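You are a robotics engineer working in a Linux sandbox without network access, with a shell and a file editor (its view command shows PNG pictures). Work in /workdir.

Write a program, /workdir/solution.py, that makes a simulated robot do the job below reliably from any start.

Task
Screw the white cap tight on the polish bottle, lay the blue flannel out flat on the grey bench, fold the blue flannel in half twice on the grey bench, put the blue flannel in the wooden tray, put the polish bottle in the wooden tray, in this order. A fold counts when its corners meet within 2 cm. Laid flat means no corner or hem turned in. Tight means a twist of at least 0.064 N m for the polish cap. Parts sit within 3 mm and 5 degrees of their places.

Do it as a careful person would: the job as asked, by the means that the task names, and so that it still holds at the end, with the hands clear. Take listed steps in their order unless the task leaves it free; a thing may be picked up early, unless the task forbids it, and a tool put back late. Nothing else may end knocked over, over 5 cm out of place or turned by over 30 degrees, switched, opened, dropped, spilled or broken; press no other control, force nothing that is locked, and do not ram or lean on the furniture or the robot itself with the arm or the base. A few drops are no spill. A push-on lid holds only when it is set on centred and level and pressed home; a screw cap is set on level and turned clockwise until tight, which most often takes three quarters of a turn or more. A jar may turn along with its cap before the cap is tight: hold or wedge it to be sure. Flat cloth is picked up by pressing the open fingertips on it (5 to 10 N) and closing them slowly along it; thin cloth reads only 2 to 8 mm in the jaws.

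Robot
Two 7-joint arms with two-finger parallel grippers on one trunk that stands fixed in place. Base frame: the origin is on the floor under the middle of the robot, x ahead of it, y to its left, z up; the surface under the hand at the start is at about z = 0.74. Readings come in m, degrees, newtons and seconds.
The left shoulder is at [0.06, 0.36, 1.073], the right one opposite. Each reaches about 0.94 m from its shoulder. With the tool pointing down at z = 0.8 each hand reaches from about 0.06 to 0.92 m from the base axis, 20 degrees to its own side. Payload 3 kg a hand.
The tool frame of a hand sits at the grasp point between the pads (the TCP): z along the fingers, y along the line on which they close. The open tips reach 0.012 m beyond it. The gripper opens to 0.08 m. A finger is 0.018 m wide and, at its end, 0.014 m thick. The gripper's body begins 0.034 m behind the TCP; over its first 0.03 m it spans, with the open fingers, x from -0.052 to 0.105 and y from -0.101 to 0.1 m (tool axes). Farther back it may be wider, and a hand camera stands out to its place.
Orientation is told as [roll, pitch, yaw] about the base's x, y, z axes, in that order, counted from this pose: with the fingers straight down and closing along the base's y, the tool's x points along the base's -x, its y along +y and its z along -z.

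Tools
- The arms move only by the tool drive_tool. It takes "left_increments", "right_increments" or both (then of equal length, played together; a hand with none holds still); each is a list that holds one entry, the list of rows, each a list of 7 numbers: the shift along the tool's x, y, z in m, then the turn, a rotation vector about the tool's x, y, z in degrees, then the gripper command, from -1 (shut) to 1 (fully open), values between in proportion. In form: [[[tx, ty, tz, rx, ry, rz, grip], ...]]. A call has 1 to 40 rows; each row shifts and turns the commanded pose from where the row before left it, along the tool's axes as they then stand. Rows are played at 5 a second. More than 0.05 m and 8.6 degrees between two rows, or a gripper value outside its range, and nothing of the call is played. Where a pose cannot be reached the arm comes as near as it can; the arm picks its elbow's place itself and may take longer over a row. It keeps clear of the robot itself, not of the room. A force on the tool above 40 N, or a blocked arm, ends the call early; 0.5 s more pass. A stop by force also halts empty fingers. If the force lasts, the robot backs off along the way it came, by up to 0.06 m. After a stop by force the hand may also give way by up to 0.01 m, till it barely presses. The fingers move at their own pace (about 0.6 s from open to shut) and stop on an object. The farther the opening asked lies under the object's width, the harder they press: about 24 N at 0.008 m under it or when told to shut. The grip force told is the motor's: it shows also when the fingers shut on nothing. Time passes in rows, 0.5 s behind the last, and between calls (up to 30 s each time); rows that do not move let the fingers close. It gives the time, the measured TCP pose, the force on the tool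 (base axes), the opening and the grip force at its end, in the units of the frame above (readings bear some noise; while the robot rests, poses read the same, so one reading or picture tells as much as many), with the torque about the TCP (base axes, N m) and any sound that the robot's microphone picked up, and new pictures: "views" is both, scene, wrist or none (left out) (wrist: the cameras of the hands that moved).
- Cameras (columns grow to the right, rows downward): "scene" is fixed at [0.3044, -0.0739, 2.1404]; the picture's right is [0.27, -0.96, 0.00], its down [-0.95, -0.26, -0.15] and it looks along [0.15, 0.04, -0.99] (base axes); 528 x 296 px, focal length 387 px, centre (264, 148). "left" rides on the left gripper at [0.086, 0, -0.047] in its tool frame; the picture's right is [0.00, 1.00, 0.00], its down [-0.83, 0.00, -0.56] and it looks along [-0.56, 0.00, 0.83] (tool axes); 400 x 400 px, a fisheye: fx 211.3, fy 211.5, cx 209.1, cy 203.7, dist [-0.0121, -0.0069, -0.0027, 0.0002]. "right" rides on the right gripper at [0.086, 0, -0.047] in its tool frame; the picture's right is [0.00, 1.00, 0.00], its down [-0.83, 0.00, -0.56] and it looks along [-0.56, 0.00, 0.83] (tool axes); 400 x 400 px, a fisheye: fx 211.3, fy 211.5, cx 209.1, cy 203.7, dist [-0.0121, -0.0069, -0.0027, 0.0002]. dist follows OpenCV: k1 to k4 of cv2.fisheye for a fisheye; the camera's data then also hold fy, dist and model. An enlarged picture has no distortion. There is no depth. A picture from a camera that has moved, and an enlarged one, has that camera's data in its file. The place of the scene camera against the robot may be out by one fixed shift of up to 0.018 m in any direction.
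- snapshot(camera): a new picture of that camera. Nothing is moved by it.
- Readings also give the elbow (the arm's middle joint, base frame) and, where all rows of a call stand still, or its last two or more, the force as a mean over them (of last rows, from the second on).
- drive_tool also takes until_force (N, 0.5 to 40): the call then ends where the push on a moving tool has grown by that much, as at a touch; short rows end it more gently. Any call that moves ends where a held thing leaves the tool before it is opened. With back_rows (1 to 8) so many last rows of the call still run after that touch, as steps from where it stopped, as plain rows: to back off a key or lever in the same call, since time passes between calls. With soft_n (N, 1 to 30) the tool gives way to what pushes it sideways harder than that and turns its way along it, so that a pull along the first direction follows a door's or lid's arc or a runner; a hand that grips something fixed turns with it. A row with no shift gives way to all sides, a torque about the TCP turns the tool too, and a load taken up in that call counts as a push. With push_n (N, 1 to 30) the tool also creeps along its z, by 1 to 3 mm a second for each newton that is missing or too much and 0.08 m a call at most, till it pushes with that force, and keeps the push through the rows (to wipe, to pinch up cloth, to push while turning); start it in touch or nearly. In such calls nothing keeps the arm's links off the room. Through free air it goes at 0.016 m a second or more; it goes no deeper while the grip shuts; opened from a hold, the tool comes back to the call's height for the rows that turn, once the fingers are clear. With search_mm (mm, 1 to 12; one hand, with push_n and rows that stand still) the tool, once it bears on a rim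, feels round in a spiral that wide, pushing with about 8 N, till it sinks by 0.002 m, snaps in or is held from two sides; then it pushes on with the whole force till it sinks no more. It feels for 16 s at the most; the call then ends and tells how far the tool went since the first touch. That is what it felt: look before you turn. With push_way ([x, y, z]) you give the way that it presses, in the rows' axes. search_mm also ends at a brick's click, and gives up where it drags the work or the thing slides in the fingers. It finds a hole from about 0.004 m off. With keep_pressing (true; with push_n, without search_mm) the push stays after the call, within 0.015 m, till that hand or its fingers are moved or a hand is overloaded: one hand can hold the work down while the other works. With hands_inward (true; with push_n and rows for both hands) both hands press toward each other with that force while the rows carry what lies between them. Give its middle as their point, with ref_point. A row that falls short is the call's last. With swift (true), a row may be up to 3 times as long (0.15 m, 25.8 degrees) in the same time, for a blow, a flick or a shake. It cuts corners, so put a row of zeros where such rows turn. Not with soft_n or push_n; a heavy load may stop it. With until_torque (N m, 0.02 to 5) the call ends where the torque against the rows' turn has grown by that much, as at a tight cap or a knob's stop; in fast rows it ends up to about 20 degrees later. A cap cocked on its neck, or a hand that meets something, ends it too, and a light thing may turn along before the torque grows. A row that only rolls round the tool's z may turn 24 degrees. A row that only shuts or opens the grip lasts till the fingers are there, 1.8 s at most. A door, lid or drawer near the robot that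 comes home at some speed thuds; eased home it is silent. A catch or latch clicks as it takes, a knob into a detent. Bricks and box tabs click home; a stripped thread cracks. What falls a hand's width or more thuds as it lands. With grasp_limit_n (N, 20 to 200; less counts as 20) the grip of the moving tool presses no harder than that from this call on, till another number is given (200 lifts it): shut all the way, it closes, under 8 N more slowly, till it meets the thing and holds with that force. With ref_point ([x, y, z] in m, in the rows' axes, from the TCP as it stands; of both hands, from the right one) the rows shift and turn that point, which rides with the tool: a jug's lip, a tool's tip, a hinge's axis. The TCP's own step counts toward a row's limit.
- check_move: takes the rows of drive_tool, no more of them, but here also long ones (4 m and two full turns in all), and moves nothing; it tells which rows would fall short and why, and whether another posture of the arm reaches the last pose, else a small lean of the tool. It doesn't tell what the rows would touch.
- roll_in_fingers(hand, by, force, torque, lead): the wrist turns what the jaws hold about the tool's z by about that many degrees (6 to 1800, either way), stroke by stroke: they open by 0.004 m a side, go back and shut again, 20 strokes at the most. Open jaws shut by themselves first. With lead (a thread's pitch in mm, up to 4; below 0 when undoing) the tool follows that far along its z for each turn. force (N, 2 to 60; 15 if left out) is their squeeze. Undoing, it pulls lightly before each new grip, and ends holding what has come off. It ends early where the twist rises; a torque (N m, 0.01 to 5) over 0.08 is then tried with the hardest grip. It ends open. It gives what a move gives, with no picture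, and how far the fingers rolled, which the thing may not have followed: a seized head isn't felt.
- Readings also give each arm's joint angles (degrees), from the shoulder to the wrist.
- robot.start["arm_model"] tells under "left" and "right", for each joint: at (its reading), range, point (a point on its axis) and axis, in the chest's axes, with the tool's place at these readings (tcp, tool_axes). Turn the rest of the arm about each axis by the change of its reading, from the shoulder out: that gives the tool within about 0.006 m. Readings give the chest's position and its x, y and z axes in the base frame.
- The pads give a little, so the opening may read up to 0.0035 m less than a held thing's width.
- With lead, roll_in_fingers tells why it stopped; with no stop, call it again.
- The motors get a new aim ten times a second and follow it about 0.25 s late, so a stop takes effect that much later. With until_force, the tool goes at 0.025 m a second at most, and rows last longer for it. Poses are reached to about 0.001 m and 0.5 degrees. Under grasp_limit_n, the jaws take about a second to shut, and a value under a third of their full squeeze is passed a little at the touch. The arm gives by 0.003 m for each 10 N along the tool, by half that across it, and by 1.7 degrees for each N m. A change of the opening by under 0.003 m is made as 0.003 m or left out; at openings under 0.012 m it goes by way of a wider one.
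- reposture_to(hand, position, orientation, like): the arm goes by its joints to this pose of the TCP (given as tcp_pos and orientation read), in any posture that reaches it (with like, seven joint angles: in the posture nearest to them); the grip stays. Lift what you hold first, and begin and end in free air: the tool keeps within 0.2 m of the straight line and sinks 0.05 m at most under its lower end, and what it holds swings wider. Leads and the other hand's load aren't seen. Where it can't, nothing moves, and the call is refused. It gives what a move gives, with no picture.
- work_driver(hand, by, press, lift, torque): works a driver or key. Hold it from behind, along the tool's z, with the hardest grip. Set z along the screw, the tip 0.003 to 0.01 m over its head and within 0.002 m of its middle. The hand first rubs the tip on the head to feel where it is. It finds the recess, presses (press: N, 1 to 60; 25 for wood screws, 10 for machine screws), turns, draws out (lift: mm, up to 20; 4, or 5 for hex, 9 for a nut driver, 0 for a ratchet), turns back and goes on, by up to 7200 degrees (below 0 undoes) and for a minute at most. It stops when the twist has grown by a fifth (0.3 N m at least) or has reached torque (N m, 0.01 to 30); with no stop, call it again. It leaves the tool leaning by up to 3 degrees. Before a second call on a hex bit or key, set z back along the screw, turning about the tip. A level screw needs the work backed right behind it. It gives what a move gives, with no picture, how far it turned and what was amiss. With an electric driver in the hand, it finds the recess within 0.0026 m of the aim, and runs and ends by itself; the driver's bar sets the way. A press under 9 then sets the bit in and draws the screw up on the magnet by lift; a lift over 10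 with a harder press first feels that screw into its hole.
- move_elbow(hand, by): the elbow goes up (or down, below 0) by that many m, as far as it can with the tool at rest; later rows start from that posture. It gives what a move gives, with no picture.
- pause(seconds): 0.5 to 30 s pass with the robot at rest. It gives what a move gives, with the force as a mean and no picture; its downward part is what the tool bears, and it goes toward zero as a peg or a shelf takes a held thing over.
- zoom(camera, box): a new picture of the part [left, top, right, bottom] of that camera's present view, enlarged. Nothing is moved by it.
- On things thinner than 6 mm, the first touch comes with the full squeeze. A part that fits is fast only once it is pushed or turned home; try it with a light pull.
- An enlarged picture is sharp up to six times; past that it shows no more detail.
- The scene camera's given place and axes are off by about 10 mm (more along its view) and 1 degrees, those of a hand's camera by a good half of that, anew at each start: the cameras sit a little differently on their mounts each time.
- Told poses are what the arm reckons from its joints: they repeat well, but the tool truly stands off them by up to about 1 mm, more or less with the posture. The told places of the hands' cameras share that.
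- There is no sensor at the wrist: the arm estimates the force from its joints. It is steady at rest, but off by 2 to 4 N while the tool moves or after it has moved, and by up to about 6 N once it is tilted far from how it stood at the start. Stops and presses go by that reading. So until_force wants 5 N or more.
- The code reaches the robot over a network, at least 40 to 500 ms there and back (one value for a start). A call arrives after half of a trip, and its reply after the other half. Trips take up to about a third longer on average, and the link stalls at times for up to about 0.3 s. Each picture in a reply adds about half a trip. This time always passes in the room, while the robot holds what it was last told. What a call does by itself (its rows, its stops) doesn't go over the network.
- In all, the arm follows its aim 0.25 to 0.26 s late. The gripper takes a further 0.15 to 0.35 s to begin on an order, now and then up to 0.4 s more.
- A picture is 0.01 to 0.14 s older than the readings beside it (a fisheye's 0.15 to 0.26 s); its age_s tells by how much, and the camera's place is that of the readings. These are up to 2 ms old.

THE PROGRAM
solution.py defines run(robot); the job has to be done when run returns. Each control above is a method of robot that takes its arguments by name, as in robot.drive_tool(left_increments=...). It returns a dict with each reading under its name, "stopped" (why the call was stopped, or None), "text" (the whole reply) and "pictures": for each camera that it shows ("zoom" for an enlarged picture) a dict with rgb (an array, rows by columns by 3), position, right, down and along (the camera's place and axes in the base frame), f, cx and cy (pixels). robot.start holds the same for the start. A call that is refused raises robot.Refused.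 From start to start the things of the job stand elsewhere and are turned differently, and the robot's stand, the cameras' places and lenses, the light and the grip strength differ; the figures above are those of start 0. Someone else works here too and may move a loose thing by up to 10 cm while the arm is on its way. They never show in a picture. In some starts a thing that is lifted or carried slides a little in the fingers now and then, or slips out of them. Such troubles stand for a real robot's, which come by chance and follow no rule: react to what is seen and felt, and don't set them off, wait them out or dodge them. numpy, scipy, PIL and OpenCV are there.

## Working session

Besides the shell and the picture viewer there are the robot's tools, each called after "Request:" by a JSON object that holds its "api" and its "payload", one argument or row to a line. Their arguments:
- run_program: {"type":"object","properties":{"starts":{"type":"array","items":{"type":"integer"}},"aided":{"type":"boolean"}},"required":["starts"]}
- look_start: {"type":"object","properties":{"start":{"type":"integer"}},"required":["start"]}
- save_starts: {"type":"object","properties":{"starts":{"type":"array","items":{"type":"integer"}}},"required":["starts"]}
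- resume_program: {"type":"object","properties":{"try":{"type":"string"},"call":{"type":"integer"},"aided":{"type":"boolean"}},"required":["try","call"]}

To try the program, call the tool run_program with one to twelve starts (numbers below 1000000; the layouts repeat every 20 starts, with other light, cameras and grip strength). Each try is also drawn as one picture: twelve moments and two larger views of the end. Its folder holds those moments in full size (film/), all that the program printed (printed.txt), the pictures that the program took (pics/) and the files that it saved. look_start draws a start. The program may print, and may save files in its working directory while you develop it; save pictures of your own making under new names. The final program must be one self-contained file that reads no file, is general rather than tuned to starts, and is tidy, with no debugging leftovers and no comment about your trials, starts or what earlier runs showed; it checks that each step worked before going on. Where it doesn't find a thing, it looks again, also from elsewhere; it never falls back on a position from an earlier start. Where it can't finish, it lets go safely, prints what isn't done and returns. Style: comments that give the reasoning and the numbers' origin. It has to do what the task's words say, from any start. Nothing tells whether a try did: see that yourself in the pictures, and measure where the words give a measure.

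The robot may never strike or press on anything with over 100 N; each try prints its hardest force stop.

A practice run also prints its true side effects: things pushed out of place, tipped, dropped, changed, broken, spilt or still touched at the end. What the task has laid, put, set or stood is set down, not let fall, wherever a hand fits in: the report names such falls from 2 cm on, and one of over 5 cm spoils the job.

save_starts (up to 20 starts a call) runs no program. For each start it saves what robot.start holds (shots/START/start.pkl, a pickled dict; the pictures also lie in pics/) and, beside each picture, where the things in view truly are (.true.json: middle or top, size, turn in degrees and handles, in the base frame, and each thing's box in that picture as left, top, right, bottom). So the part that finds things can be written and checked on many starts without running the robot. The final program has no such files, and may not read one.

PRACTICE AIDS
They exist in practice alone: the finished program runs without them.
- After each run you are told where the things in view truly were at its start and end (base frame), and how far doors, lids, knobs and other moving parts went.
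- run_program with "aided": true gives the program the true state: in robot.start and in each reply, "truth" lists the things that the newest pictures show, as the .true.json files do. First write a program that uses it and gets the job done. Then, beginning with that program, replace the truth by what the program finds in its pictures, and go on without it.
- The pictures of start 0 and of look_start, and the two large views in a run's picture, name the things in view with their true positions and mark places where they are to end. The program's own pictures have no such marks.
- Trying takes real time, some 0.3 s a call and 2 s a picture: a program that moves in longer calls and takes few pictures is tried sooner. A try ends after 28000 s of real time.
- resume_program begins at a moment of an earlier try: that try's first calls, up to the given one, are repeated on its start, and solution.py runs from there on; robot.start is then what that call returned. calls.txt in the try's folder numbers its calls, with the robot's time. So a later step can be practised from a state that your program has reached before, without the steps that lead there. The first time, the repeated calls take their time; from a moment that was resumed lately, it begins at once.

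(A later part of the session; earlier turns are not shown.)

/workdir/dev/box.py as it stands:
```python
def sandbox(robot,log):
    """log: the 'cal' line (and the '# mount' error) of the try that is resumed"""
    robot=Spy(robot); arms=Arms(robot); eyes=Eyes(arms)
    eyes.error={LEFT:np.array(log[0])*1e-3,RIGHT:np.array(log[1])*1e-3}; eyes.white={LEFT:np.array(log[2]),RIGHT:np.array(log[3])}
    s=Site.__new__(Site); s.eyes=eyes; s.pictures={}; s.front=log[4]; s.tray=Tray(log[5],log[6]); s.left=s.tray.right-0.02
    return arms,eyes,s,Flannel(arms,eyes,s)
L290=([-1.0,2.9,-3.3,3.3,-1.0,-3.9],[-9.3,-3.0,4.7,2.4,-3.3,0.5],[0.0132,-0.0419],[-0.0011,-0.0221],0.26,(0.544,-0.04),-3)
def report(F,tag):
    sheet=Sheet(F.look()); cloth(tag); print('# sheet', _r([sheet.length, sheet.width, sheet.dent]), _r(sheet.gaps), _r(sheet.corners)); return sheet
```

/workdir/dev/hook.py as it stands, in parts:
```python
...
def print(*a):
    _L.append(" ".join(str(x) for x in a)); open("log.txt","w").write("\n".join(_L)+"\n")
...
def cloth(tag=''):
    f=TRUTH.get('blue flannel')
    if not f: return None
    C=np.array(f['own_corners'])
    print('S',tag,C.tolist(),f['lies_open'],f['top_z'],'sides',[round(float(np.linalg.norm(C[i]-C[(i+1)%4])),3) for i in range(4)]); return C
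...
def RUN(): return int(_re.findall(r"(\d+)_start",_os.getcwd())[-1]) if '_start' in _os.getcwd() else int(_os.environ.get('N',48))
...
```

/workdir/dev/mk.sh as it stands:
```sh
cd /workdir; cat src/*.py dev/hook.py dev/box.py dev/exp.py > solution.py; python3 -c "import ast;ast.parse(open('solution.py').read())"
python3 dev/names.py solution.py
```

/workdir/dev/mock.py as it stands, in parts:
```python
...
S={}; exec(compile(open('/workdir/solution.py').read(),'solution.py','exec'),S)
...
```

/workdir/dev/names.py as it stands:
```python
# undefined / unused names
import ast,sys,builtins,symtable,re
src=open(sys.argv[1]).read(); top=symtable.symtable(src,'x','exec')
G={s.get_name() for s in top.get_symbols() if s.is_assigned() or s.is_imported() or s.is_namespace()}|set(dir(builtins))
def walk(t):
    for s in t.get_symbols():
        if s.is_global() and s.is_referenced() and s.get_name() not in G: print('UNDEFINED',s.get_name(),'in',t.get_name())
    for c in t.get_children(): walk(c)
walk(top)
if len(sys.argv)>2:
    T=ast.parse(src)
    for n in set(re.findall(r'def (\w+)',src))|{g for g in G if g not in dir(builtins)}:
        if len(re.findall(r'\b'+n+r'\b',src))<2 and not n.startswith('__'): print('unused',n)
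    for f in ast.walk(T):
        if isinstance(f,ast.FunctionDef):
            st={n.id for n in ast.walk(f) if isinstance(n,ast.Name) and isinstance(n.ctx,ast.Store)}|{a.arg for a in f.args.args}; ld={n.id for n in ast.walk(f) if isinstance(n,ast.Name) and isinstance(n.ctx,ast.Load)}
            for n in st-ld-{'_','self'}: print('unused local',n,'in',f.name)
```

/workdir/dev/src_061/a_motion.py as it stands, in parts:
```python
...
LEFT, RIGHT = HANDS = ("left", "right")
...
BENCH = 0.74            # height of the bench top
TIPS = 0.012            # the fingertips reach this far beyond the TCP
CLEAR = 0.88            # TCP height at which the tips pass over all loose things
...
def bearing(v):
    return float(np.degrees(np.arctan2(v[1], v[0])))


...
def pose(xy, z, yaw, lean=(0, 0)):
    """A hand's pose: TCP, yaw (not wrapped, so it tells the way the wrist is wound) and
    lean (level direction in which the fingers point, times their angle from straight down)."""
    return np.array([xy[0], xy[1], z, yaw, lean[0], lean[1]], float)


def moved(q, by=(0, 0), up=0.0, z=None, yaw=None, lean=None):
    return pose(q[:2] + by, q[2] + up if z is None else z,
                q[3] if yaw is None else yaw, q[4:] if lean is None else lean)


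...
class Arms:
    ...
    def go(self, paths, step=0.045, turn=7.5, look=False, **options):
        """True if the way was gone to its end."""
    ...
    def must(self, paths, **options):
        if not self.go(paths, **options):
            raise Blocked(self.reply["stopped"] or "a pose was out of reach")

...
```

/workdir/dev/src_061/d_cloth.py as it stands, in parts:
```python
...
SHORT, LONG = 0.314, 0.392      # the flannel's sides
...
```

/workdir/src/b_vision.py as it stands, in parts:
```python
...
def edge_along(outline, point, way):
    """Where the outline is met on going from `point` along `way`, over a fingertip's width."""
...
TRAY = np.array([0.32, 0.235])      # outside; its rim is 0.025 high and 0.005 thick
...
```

View /workdir/dev/m.png

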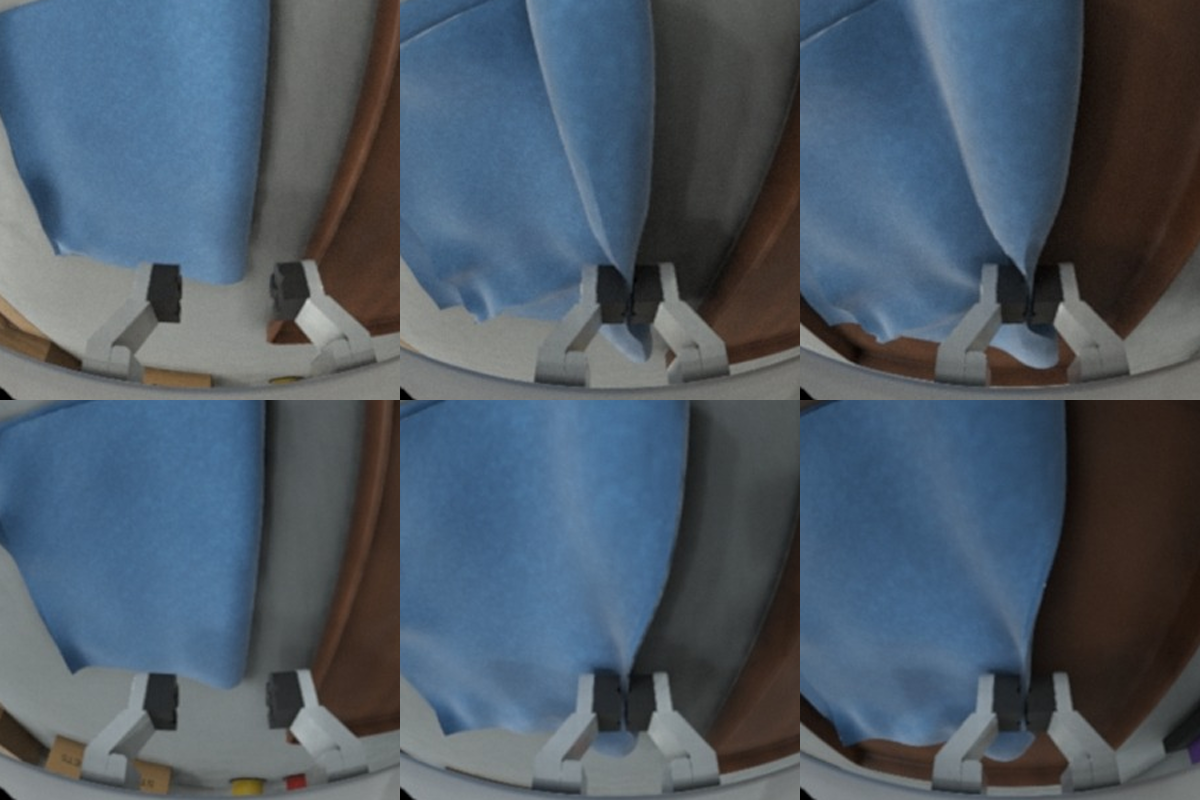

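```bash
cd /workdir; cat > dev/exp.py <<'E'
def by_roll(F,sheet,stages,push=8,zt=0.812,out=0.004):
    arms,tray=F.arms,F.site.tray; hand=RIGHT
    room=TRAY/2-0.005; along=-(room[0]-LONG/4-0.018)
    left=sheet.left; edge=edge_along(sheet.outline,sheet.middle,left); span=stages[0][0]; yaw=bearing(sheet.ahead)
    def at(w,roll,z0):
        c,s=np.cos(np.radians(roll)),np.sin(np.radians(roll))
        back=0.014 if roll>0 else 0
        return pose(edge+left*(out-span-back+(w/2+back)*c-TIPS*s),z0+(w/2+back)*s+TIPS*c,yaw,left*roll)
    q=at(*stages[0],BENCH+0.005)
    arms.must({hand:[(moved(q,z=0.93),span),moved(q,up=0.04),moved(q,up=0.015)]},turn=8.4)
    arms.go({hand:[moved(q,up=-0.008)]},step=0.002,until_force=5); cloth('touch')
    for a,b in zip(stages,stages[1:]):
        z0=arms.pose[hand][2]-at(*a,0)[2]
        n=int(max(abs(a[0]-b[0])/0.004,abs(a[1]-b[1])/3,1)+0.5); S=np.linspace(a,b,n+1)
        arms.go({hand:[None]+[(at(max(S[k-1,0],0.007),S[k-1,1],z0),S[k,0]) for k in range(1,n+1)]+[at(max(b[0],0.007),b[1],z0),None]},push_n=push,look=True); cloth('shut')
    here=arms.pose[hand]
    arms.must({hand:[moved(here,up=0.015),moved(here,up=0.02,lean=(0,0))]},step=0.01,look=True); cloth('scoop')
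    here=arms.pose[hand]
    end=pose(tray.at(along,room[1]-0.02-(span-out)),0.77,bearing(tray.along)); way=(end-here)[:2]
    arms.must({hand:[moved(here,0.08*way,z=zt),moved(end,-0.55*way,z=zt)]},step=0.012); cloth('half')
    arms.must({hand:[moved(end,-0.3*way,z=0.785),end]},step=0.012,look=True); cloth('down')
    arms.must({hand:[(moved(end,tray.across*0.02*k/4),0.036*k/4) for k in range(1,5)]+[None]*2+[moved(end,tray.across*0.02,z=CLEAR)]},step=0.02)
    F.middle,F.radius=tray.at(along,0),0.15
def run(robot):
    arms,eyes,site,F=sandbox(robot,L290); n=RUN()
    try:
        F.middle,F.radius=np.array([0.49,-0.27]),0.15
        sheet=report(F,'fold2')
        v={68:[(0.046,-2),(0.034,-2),(0.022,22),(0,22)],69:[(0.06,-2),(0.048,-2),(0.032,22),(0,22)]}.get(n,[(0.046,-2),(0.034,-2),(0.022,22),(0,22)]); print('# variant',v)
        by_roll(F,sheet,v)
        report(F,'tray')
    except Failed as e: print('FAILED',e)
E
sh dev/mk.sh; BOX=2 N=63 python3 dev/mock.py 290 FAILED Not '# trouble' | tail -3; cat > dev/wm.py <<'E'
import cv2,numpy as np,glob,sys
# wrist montage: runs, first picture, count
rows=[]
for r in sys.argv[1].split(','):
    fs=sorted(glob.glob(f'runs/{r}_start*/c*_right.jpg')+glob.glob(f'runs/{r}_start*/c*_left.jpg'))[int(sys.argv[2]):][:int(sys.argv[3])]
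    ims=[cv2.resize(cv2.imread(f)[130:370,80:340],(286,264),interpolation=cv2.INTER_CUBIC) for f in fs]
    while len(ims)<int(sys.argv[3]): ims.append(0*ims[0])
    rows.append(np.hstack(ims))
cv2.imwrite('dev/m.png',np.vstack(rows))
E
```

```text
290 t=38
```

Request:
{"api": "resume_program", "payload": {
  "try": "055_start290",
  "call": 113,
  "aided": true
}}

```text
start 290: the program ran to its end; ended at 310 s after 14 calls; force stops 0; side effects: none; picture: runs/068_start290/film.png
truly, at the start (base frame, m): polish bottle middle [0.317, 0.033, 0.792], turned -2.0 degrees; polish cap middle [0.322, -0.068, 0.748], turned -65.0 degrees; blue flannel middle [0.526, -0.468, 0.763], its own corners [[0.434, -0.427, 0.75], [0.52, -0.465, 0.741], [0.678, -0.508, 0.741], [0.493, -0.341, 0.741]], 29% lying open; grey bench top [0.695, 0.068, 0.74], turned -90.0 degrees; care tray top [0.544, -0.04, 0.745], turned -93.0 degrees; white power plug middle [0.413, 0.131, 0.745], turned -168.0 degrees; black power plug middle [0.463, 0.138, 0.745], turned -170.0 degrees; orange patch plug middle [0.363, 0.172, 0.746], turned -160.0 degrees; wooden tray middle [0.544, -0.04, 0.752], turned -93.0 degrees; white power lead middle [0.413, 0.24, 0.742]; blue patch plug middle [0.313, 0.255, 0.746], turned -162.0 degrees; orange patch lead middle [0.363, 0.275, 0.743]; black power lead middle [0.463, 0.29, 0.742]
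truly, at the end (base frame, m): polish bottle middle [0.317, 0.033, 0.792], turned -2.0 degrees; polish cap middle [0.322, -0.068, 0.748], turned -65.0 degrees; blue flannel middle [0.511, -0.03, 0.749], its own corners [[0.601, -0.114, 0.75], [0.598, -0.113, 0.759], [0.603, -0.097, 0.758], [0.597, -0.113, 0.746]], 26% lying open; grey bench top [0.695, 0.068, 0.74], turned -90.0 degrees; care tray top [0.544, -0.04, 0.745], turned -93.0 degrees; blue patch plug middle [0.313, 0.615, 0.746], turned -162.0 degrees; orange patch lead middle [0.363, 0.595, 0.743]; black power lead middle [0.413, 0.58, 0.742]; white power lead middle [0.463, 0.63, 0.742]; orange patch plug middle [0.363, 0.492, 0.746], turned -160.0 degrees; white power plug middle [0.463, 0.521, 0.745], turned -168.0 degrees; blue patch lead middle [0.313, 0.435, 0.743]; black power plug middle [0.413, 0.428, 0.745], turned -170.0 degrees; black power plug middle [0.463, 0.442, 0.745], turned -170.0 degrees; orange patch plug middle [0.363, 0.378, 0.746], turned -160.0 degrees; wooden tray middle [0.544, -0.04, 0.752], turned -93.0 degrees
```

Request:
{"api": "resume_program", "payload": {
  "try": "055_start290",
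  "call": 113,
  "aided": true
}}

```text
start 290: the program ran to its end; ended at 305 s after 14 calls; force stops 0; side effects: none; picture: runs/069_start290/film.png
truly, at the start (base frame, m): polish bottle middle [0.317, 0.033, 0.792], turned -2.0 degrees; polish cap middle [0.322, -0.068, 0.748], turned -65.0 degrees; blue flannel middle [0.526, -0.468, 0.763], its own corners [[0.434, -0.427, 0.75], [0.52, -0.465, 0.741], [0.678, -0.508, 0.741], [0.493, -0.341, 0.741]], 29% lying open; grey bench top [0.695, 0.068, 0.74], turned -90.0 degrees; care tray top [0.544, -0.04, 0.745], turned -93.0 degrees; white power plug middle [0.413, 0.131, 0.745], turned -168.0 degrees; black power plug middle [0.463, 0.138, 0.745], turned -170.0 degrees; orange patch plug middle [0.363, 0.172, 0.746], turned -160.0 degrees; wooden tray middle [0.544, -0.04, 0.752], turned -93.0 degrees; white power lead middle [0.413, 0.24, 0.742]; blue patch plug middle [0.313, 0.255, 0.746], turned -162.0 degrees; orange patch lead middle [0.363, 0.275, 0.743]; black power lead middle [0.463, 0.29, 0.742]
truly, at the end (base frame, m): polish bottle middle [0.317, 0.033, 0.792], turned -2.0 degrees; polish cap middle [0.322, -0.068, 0.748], turned -65.0 degrees; blue flannel middle [0.5, -0.038, 0.75], its own corners [[0.585, -0.13, 0.753], [0.584, -0.113, 0.759], [0.591, -0.102, 0.756], [0.58, -0.129, 0.746]], 26% lying open; grey bench top [0.695, 0.068, 0.74], turned -90.0 degrees; care tray top [0.544, -0.04, 0.745], turned -93.0 degrees; blue patch plug middle [0.313, 0.615, 0.746], turned -162.0 degrees; orange patch lead middle [0.363, 0.595, 0.743]; black power lead middle [0.413, 0.58, 0.742]; white power lead middle [0.463, 0.63, 0.742]; orange patch plug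 middle [0.363, 0.492, 0.746], turned -160.0 degrees; white power plug middle [0.463, 0.521, 0.745], turned -168.0 degrees; blue patch lead middle [0.313, 0.435, 0.743]; black power plug middle [0.413, 0.428, 0.745], turned -170.0 degrees; black power plug middle [0.463, 0.442, 0.745], turned -170.0 degrees; orange patch plug middle [0.363, 0.378, 0.746], turned -160.0 degrees; wooden tray middle [0.544, -0.04, 0.752], turned -93.0 degrees
```

```bash
cd /workdir; python3 dev/st.py '06[89]*' '.' 'variant' | cut -c1-200; grep -v "^S" runs/068_start290/log.txt | cut -c1-130 | sed -n 5,9p; python3 dev/wm.py 068,069 1 5
```

```text
== 068_start290
 fold2   0.26 top21 z3,11,11,1 (4,-5) (1,-12) (1,-6) at (586,-346) MAX 15 w79.5
  # variant [(0.046, -2), (0.034, -2), (0.022, 22), (0, 22)]
 touch   0.26 top21 z3,11,12,1 (4,-5) (1,-12) (1,-6) at (586,-346) MAX 15 w45.5
 shut    0.25 top20 z2,11,11,1 (4,-4) (1,-12) (1,-6) at (586,-344) MAX 15 w32.5
 shut    0.24 top30 z3,11,12,1 (4,-4) (1,-12) (1,-6) at (586,-345) MAX 15 w20.9
 shut    0.23 top38 z3,12,12,1 (4,-5) (0,-11) (0,-1) at (586,-345) MAX 15 w4.1
 scoop   0.22 top48 z3,12,11,1 (4,-5) (0,-12) (2,-1) at (586,-345) MAX 16 w3.8
 half    0.21 top83 z3,13,10,1 (4,-4) (-1,-7) (2,7) at (590,-237) MAX 14 w3.8
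 down    0.23 top42 z10,20,18,6 (4,-1) (1,1) (6,17) at (596,-120) MAX 21 w3.8
 tray    0.26 top31 z10,19,18,6 (4,-1) (1,0) (6,16) at (597,-113) MAX 20 w36.0
== 069_start290
 fold2   0.26 top21 z3,11,11,1 (4,-5) (1,-12) (1,-6) at (586,-346) MAX 15 w79.5
  # variant [(0.06, -2), (0.048, -2), (0.032, 22), (0, 22)]
 touch   0.26 top21 z3,11,11,1 (4,-5) (1,-12) (1,-7) at (586,-346) MAX 15 w59.4
 shut    0.26 top23 z2,10,11,1 (4,-4) (0,-12) (0,-6) at (586,-345) MAX 15 w47.3
 shut    0.23 top38 z2,11,11,1 (4,-4) (1,-12) (1,-6) at (586,-345) MAX 15 w31.6
 shut    0.21 top53 z2,10,11,1 (5,-4) (1,-12) (2,-6) at (586,-343) MAX 15 w3.5
 scoop   0.21 top54 z2,10,11,1 (5,-4) (1,-12) (2,-6) at (586,-343) MAX 15 w3.2
 half    0.21 top88 z10,15,13,1 (3,-4) (2,14) (6,23) at (580,-255) MAX 27 w3.5
 down    0.24 top51 z12,18,17,6 (5,-1) (4,16) (10,26) at (580,-135) MAX 29 w3.5
 tray    0.26 top32 z13,19,16,6 (5,-1) (4,16) (11,27) at (580,-129) MAX 30 w35.7
4 by_roll:1653 t277+4.1(4) r[0.494, -0.215, 0.771][-2, 0, -1] w45.5 F[-1, 1, -1]  
5 by_roll:1654 t280+2.9(11) r[0.494, -0.213, 0.755][-2, 0, -1] w45.5 F[0, 1, 2] stopped in row 11 (right hand): the force on the t
6 by_roll:1658 t282+2.5(12) r[0.494, -0.218, 0.755][-2, 0, -1] w32.5 F[-1, 3, 8]  
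7 by_roll:1658 t286+3.6(16) r[0.494, -0.232, 0.764][22, 0, -1] w20.9 F[1, 4, 11]  
8 by_roll:1658 t294+8.0(43) r[0.493, -0.238, 0.761][22, 0, -1] w4.1 F[0, 4, 10]  
```

View /workdir/dev/m.png

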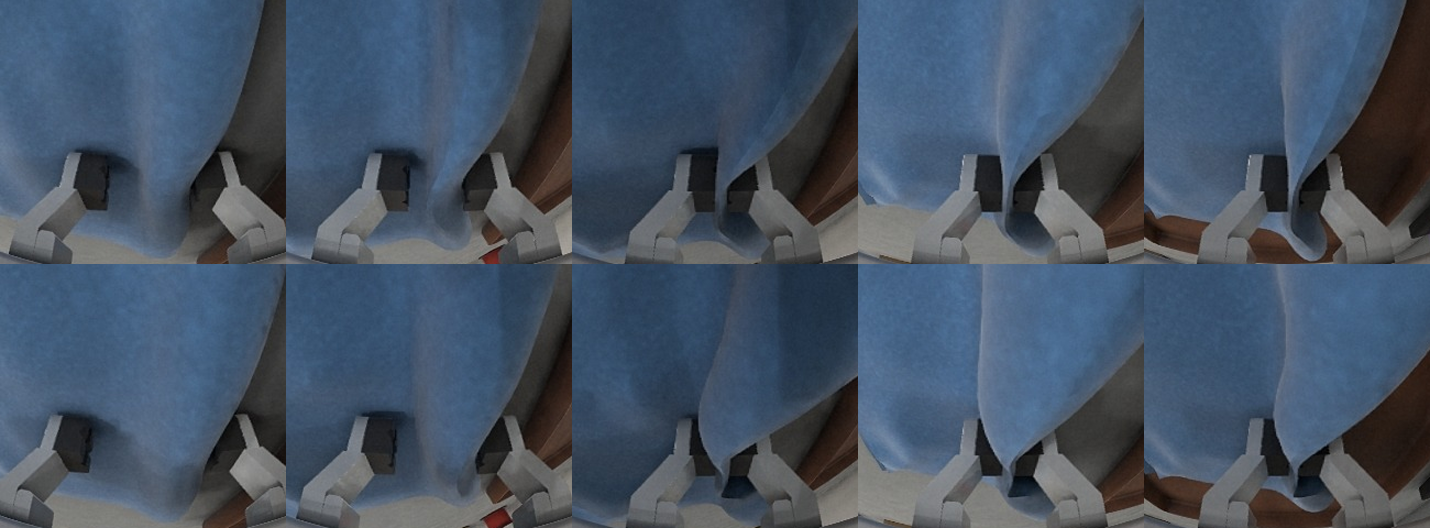

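```bash
cd /workdir; wc -l src/*.py dev/*.py; cat src/a_motion.py
```

```text
   205 src/a_motion.py
   396 src/b_vision.py
    96 src/c_eyes.py
   529 src/d_cloth.py
   338 src/e_bottle.py
    31 src/f_job.py
     8 dev/acc.py
    43 dev/ba.py
     9 dev/box.py
    38 dev/cal.py
    13 dev/cl.py
    58 dev/cor.py
    47 dev/end.py
    32 dev/exp.py
   101 dev/exp029.py
    39 dev/exp030.py
    18 dev/exp034.py
    10 dev/exp040.py
     7 dev/exp043.py
    22 dev/exp044.py
     9 dev/exp048.py
    19 dev/exp_cap.py
    29 dev/exp_fold_conv.py
     1 dev/exp_full.py
    43 dev/exp_mid1.py
    24 dev/flat9.py
     9 dev/fs.py
    39 dev/hook.py
    17 dev/keeps.py
    13 dev/lay.py
    59 dev/lib0.py
    62 dev/lib1.py
    94 dev/lib2.py
    11 dev/looks.py
    11 dev/looks_all.py
    86 dev/mock.py
    14 dev/mont.py
    17 dev/names.py
    16 dev/ov.py
    34 dev/pair.py
    16 dev/pm.py
    14 dev/site0.py
     9 dev/src.py
    14 dev/st.py
     9 dev/t1.py
    10 dev/t10.py
    21 dev/t11.py
    17 dev/t12.py
    14 dev/t13.py
     8 dev/t14.py
    17 dev/t15.py
    11 dev/t2.py
    12 dev/t20.py
    20 dev/t21.py
    18 dev/t22.py
    18 dev/t23.py
    10 dev/t24.py
    22 dev/t25.py
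    19 dev/t26.py
     9 dev/t3.py
    10 dev/t4.py
    14 dev/t5.py
    29 dev/t6.py
     9 dev/t7.py
     5 dev/t8.py
    14 dev/t9.py
     2 dev/var.py
    19 dev/vis.py
     9 dev/wm.py
  3046 total
import cv2
import numpy as np
from scipy.ndimage import gaussian_filter1d
from scipy.optimize import least_squares
from scipy.spatial.transform import Rotation

LEFT, RIGHT = HANDS = ("left", "right")
SIDE = {LEFT: 1, RIGHT: -1}
OTHER = {LEFT: RIGHT, RIGHT: LEFT}
SHOULDER = {h: np.array([0.06, 0.36 * SIDE[h], 1.073]) for h in HANDS}
BENCH = 0.74            # height of the bench top
TIPS = 0.012            # the fingertips reach this far beyond the TCP
CLEAR = 0.88            # TCP height at which the tips pass over all loose things
PARK = {LEFT: (0.36, 0.62), RIGHT: (0.38, -0.68)}       # where a hand is out of the other's way


class Failed(Exception):
    """A step could not be done; the text says which."""


class Blocked(Failed):
    """A move ended early."""


# ---------------------------------------------------------------- geometry

def unit(v):
    return np.asarray(v, float) / np.linalg.norm(v)


def bearing(v):
    return float(np.degrees(np.arctan2(v[1], v[0])))


def heading(angle):
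    return np.array([np.cos(np.radians(angle)), np.sin(np.radians(angle))])


def leftward(v):
    return np.array([-v[1], v[0]])


def wrap(angle):
    return (angle + 180) % 360 - 180


def pose(xy, z, yaw, lean=(0, 0)):
    """A hand's pose: TCP, yaw (not wrapped, so it tells the way the wrist is wound) and
    lean (level direction in which the fingers point, times their angle from straight down)."""
    return np.array([xy[0], xy[1], z, yaw, lean[0], lean[1]], float)


def moved(q, by=(0, 0), up=0.0, z=None, yaw=None, lean=None):
    return pose(q[:2] + by, q[2] + up if z is None else z,
                q[3] if yaw is None else yaw, q[4:] if lean is None else lean)


def tool_axes(q):
    turn = (Rotation.from_rotvec([q[5], -q[4], 0], degrees=True)
            * Rotation.from_euler("z", q[3], degrees=True))
    return turn.as_matrix() @ np.diag([-1.0, 1.0, -1.0])


def outward(hand, xy):
    return unit(np.asarray(xy)[:2] - SHOULDER[hand][:2])


def yaw_fits(hand, xy, yaw, margin=12):
    """The last joint turns from -209 to 119 degrees, counted from the arm's direction."""
    return -209 + margin <= SIDE[hand] * (yaw - bearing(outward(hand, xy))) <= 119 - margin


def stretch(hand, q):
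    """From the shoulder to the wrist's middle, which by the arm model lies 0.21 m behind
    the TCP and 0.088 m beside the tool's axis."""
    axis = tool_axes(q)[:, 2]
    arm = q[:3] - 0.21 * axis - SHOULDER[hand]
    along = arm @ axis
    return np.hypot(along, np.linalg.norm(arm - along * axis) - 0.088)


def in_reach(hand, q, spare=0.008):
    """The elbow's range lets the wrist be 0.213 to 0.719 m from the shoulder."""
    return 0.213 + 2 * spare <= stretch(hand, q) <= 0.719 - spare


def reaching(hand, q, most=45, way=None):
    """The pose, leaned just so far that the arm reaches it; None if `most` degrees won't do."""
    if way is None:
        way = outward(hand, q) * (1 if stretch(hand, q) > 0.4 else -1)
    for angle in range(most + 1):
        leaned = moved(q, lean=q[4:] + angle * way)
        if in_reach(hand, leaned):
            return leaned
    return None


def kept_over(q, height):
    """The pose, raised so far that the gripper's body and camera stay above this height."""
    corners = np.array([[x, y, z] for x, side, z in ((-0.052, 0.03, -0.034), (-0.032, 0.1, -0.034),
                                                     (0.032, 0.1, -0.034), (0.11, 0.02, -0.04))
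                        for y in (-side, side)])
    return moved(q, z=max(q[2], height - (corners @ tool_axes(q)[2]).min()))


def handier(*places):
    """The hand with the most reach to spare at these places on the bench."""
    return max(HANDS, key=lambda h: min(0.253 - abs(stretch(h, pose(xy, 0.8, 0)) - 0.466) for xy in places))


def fitting_yaw(hand, xy, yaw, near):
    """The yaw, give or take whole turns, that the wrist can take and that is nearest to `near`."""
    fits = [y for y in wrap(yaw) + np.array([-360, 0, 360]) if yaw_fits(hand, xy, y)]
    return min(fits, key=lambda y: abs(y - near), default=None)


# ---------------------------------------------------------------- motion

class Arms:
    """Drives the hands through way points: a pose, (pose, opening) or (None, opening).
    A pose that is too far or too near for the arm is leaned into its reach."""

    def __init__(self, robot):
        self.robot = robot
        self.pose, self.width = {}, {}
        self.note(robot.start)
        self.opening = {h: 0.0 if robot.start[h + "_grasp_force"] > 3 else min(0.08, self.width[h])
                        for h in HANDS}

    def note(self, reply):
        self.reply = reply
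        for hand in HANDS:
            if hand + "_tcp_pos" not in reply:
                continue
            tcp = np.array(reply[hand + "_tcp_pos"])
            turn = Rotation.from_euler("xyz", reply[hand + "_orientation"], degrees=True)
            fingers = turn.apply([0, 0, -1.0])
            level = max(np.hypot(*fingers[:2]), 1e-9)
            lean = fingers[:2] / level * np.degrees(np.arctan2(level, -fingers[2]))
            upright = Rotation.from_rotvec([lean[1], -lean[0], 0], degrees=True).inv() * turn
            wound = bearing(outward(hand, tcp)) + SIDE[hand] * reply[hand + "_joint angles"][6]
            yaw = wound + wrap(upright.as_rotvec(degrees=True)[2] - wound)
            self.pose[hand] = pose(tcp, tcp[2], yaw, lean)
            self.width[hand] = reply[hand + "_width"]
        return reply

    def rows(self, paths, step, turn):
        here = {h: self.pose[h] for h in paths}
        opening = dict(self.opening)
        rows = {h: [] for h in paths}
        for k in range(max(map(len, paths.values()))):
            way = {}
            for hand, path in paths.items():
                point = path[min(k, len(path) - 1)]
                goal, width = point if isinstance(point, tuple) else (point, None)
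                leaned = None if goal is None else reaching(hand, goal)
                way[hand] = np.zeros(6) if goal is None else (goal if leaned is None else leaned) - here[hand]
                opening[hand] = opening[hand] if width is None else width
            count = int(np.ceil(max(1, *(max(np.linalg.norm(w[:3]) / step, np.linalg.norm(w[3:]) / turn)
                                         for w in way.values()))))
            for hand in paths:
                for _ in range(count):
                    axes = tool_axes(here[hand])
                    here[hand] = here[hand] + way[hand] / count
                    spin = Rotation.from_matrix(axes.T @ tool_axes(here[hand])).as_rotvec(degrees=True)
                    shift = axes.T @ way[hand][:3] / count
                    rows[hand].append([float(v) for v in (*shift, *spin, opening[hand] / 0.04 - 1)])
        return rows

    def can(self, paths):
        """Whether the arms reach the whole way without meeting each other or the trunk."""
        rows = self.rows(paths, 0.1, 20)
        reply = self.robot.check_move(**{h + "_increments": [r[:40]] for h, r in rows.items()})
        return "short" not in reply["text"]

    def go(self, paths, step=0.045, turn=7.5, look=False, **options):
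        """True if the way was gone to its end."""
        rows = self.rows(paths, step, turn)
        if look:
            # still rows let the arm settle, as the picture is up to 0.26 s older than the readings
            rows = {h: r + [[0.0] * 6 + r[-1][6:]] * 3 for h, r in rows.items()}
        count = len(next(iter(rows.values())))
        for first in range(0, count, 40):
            part = {h + "_increments": [r[first:first + 40]] for h, r in rows.items()}
            if look and first + 40 >= count:
                part["views"] = "wrist"
            try:
                reply = self.note(self.robot.drive_tool(**part, **options))
            except self.robot.Refused as refusal:
                raise Blocked(f"a move was refused: {refusal}")
            for hand in paths:
                self.opening[hand] = (rows[hand][first:first + 40][-1][6] + 1) * 0.04
            if reply["stopped"] or "out of reach" in reply["text"]:
                return False
        return True

    def must(self, paths, **options):
        if not self.go(paths, **options):
            raise Blocked(self.reply["stopped"] or "a pose was out of reach")

    def park(self, hand):
        here = self.pose[hand]
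        yaw = here[3] if yaw_fits(hand, PARK[hand], here[3], 25) else 0
        if np.linalg.norm(here[:2] - PARK[hand]) > 0.02:
            self.must({hand: [moved(here, z=max(here[2], CLEAR + 0.05)), pose(PARK[hand], 1.0, yaw)]}, turn=8.4)
```

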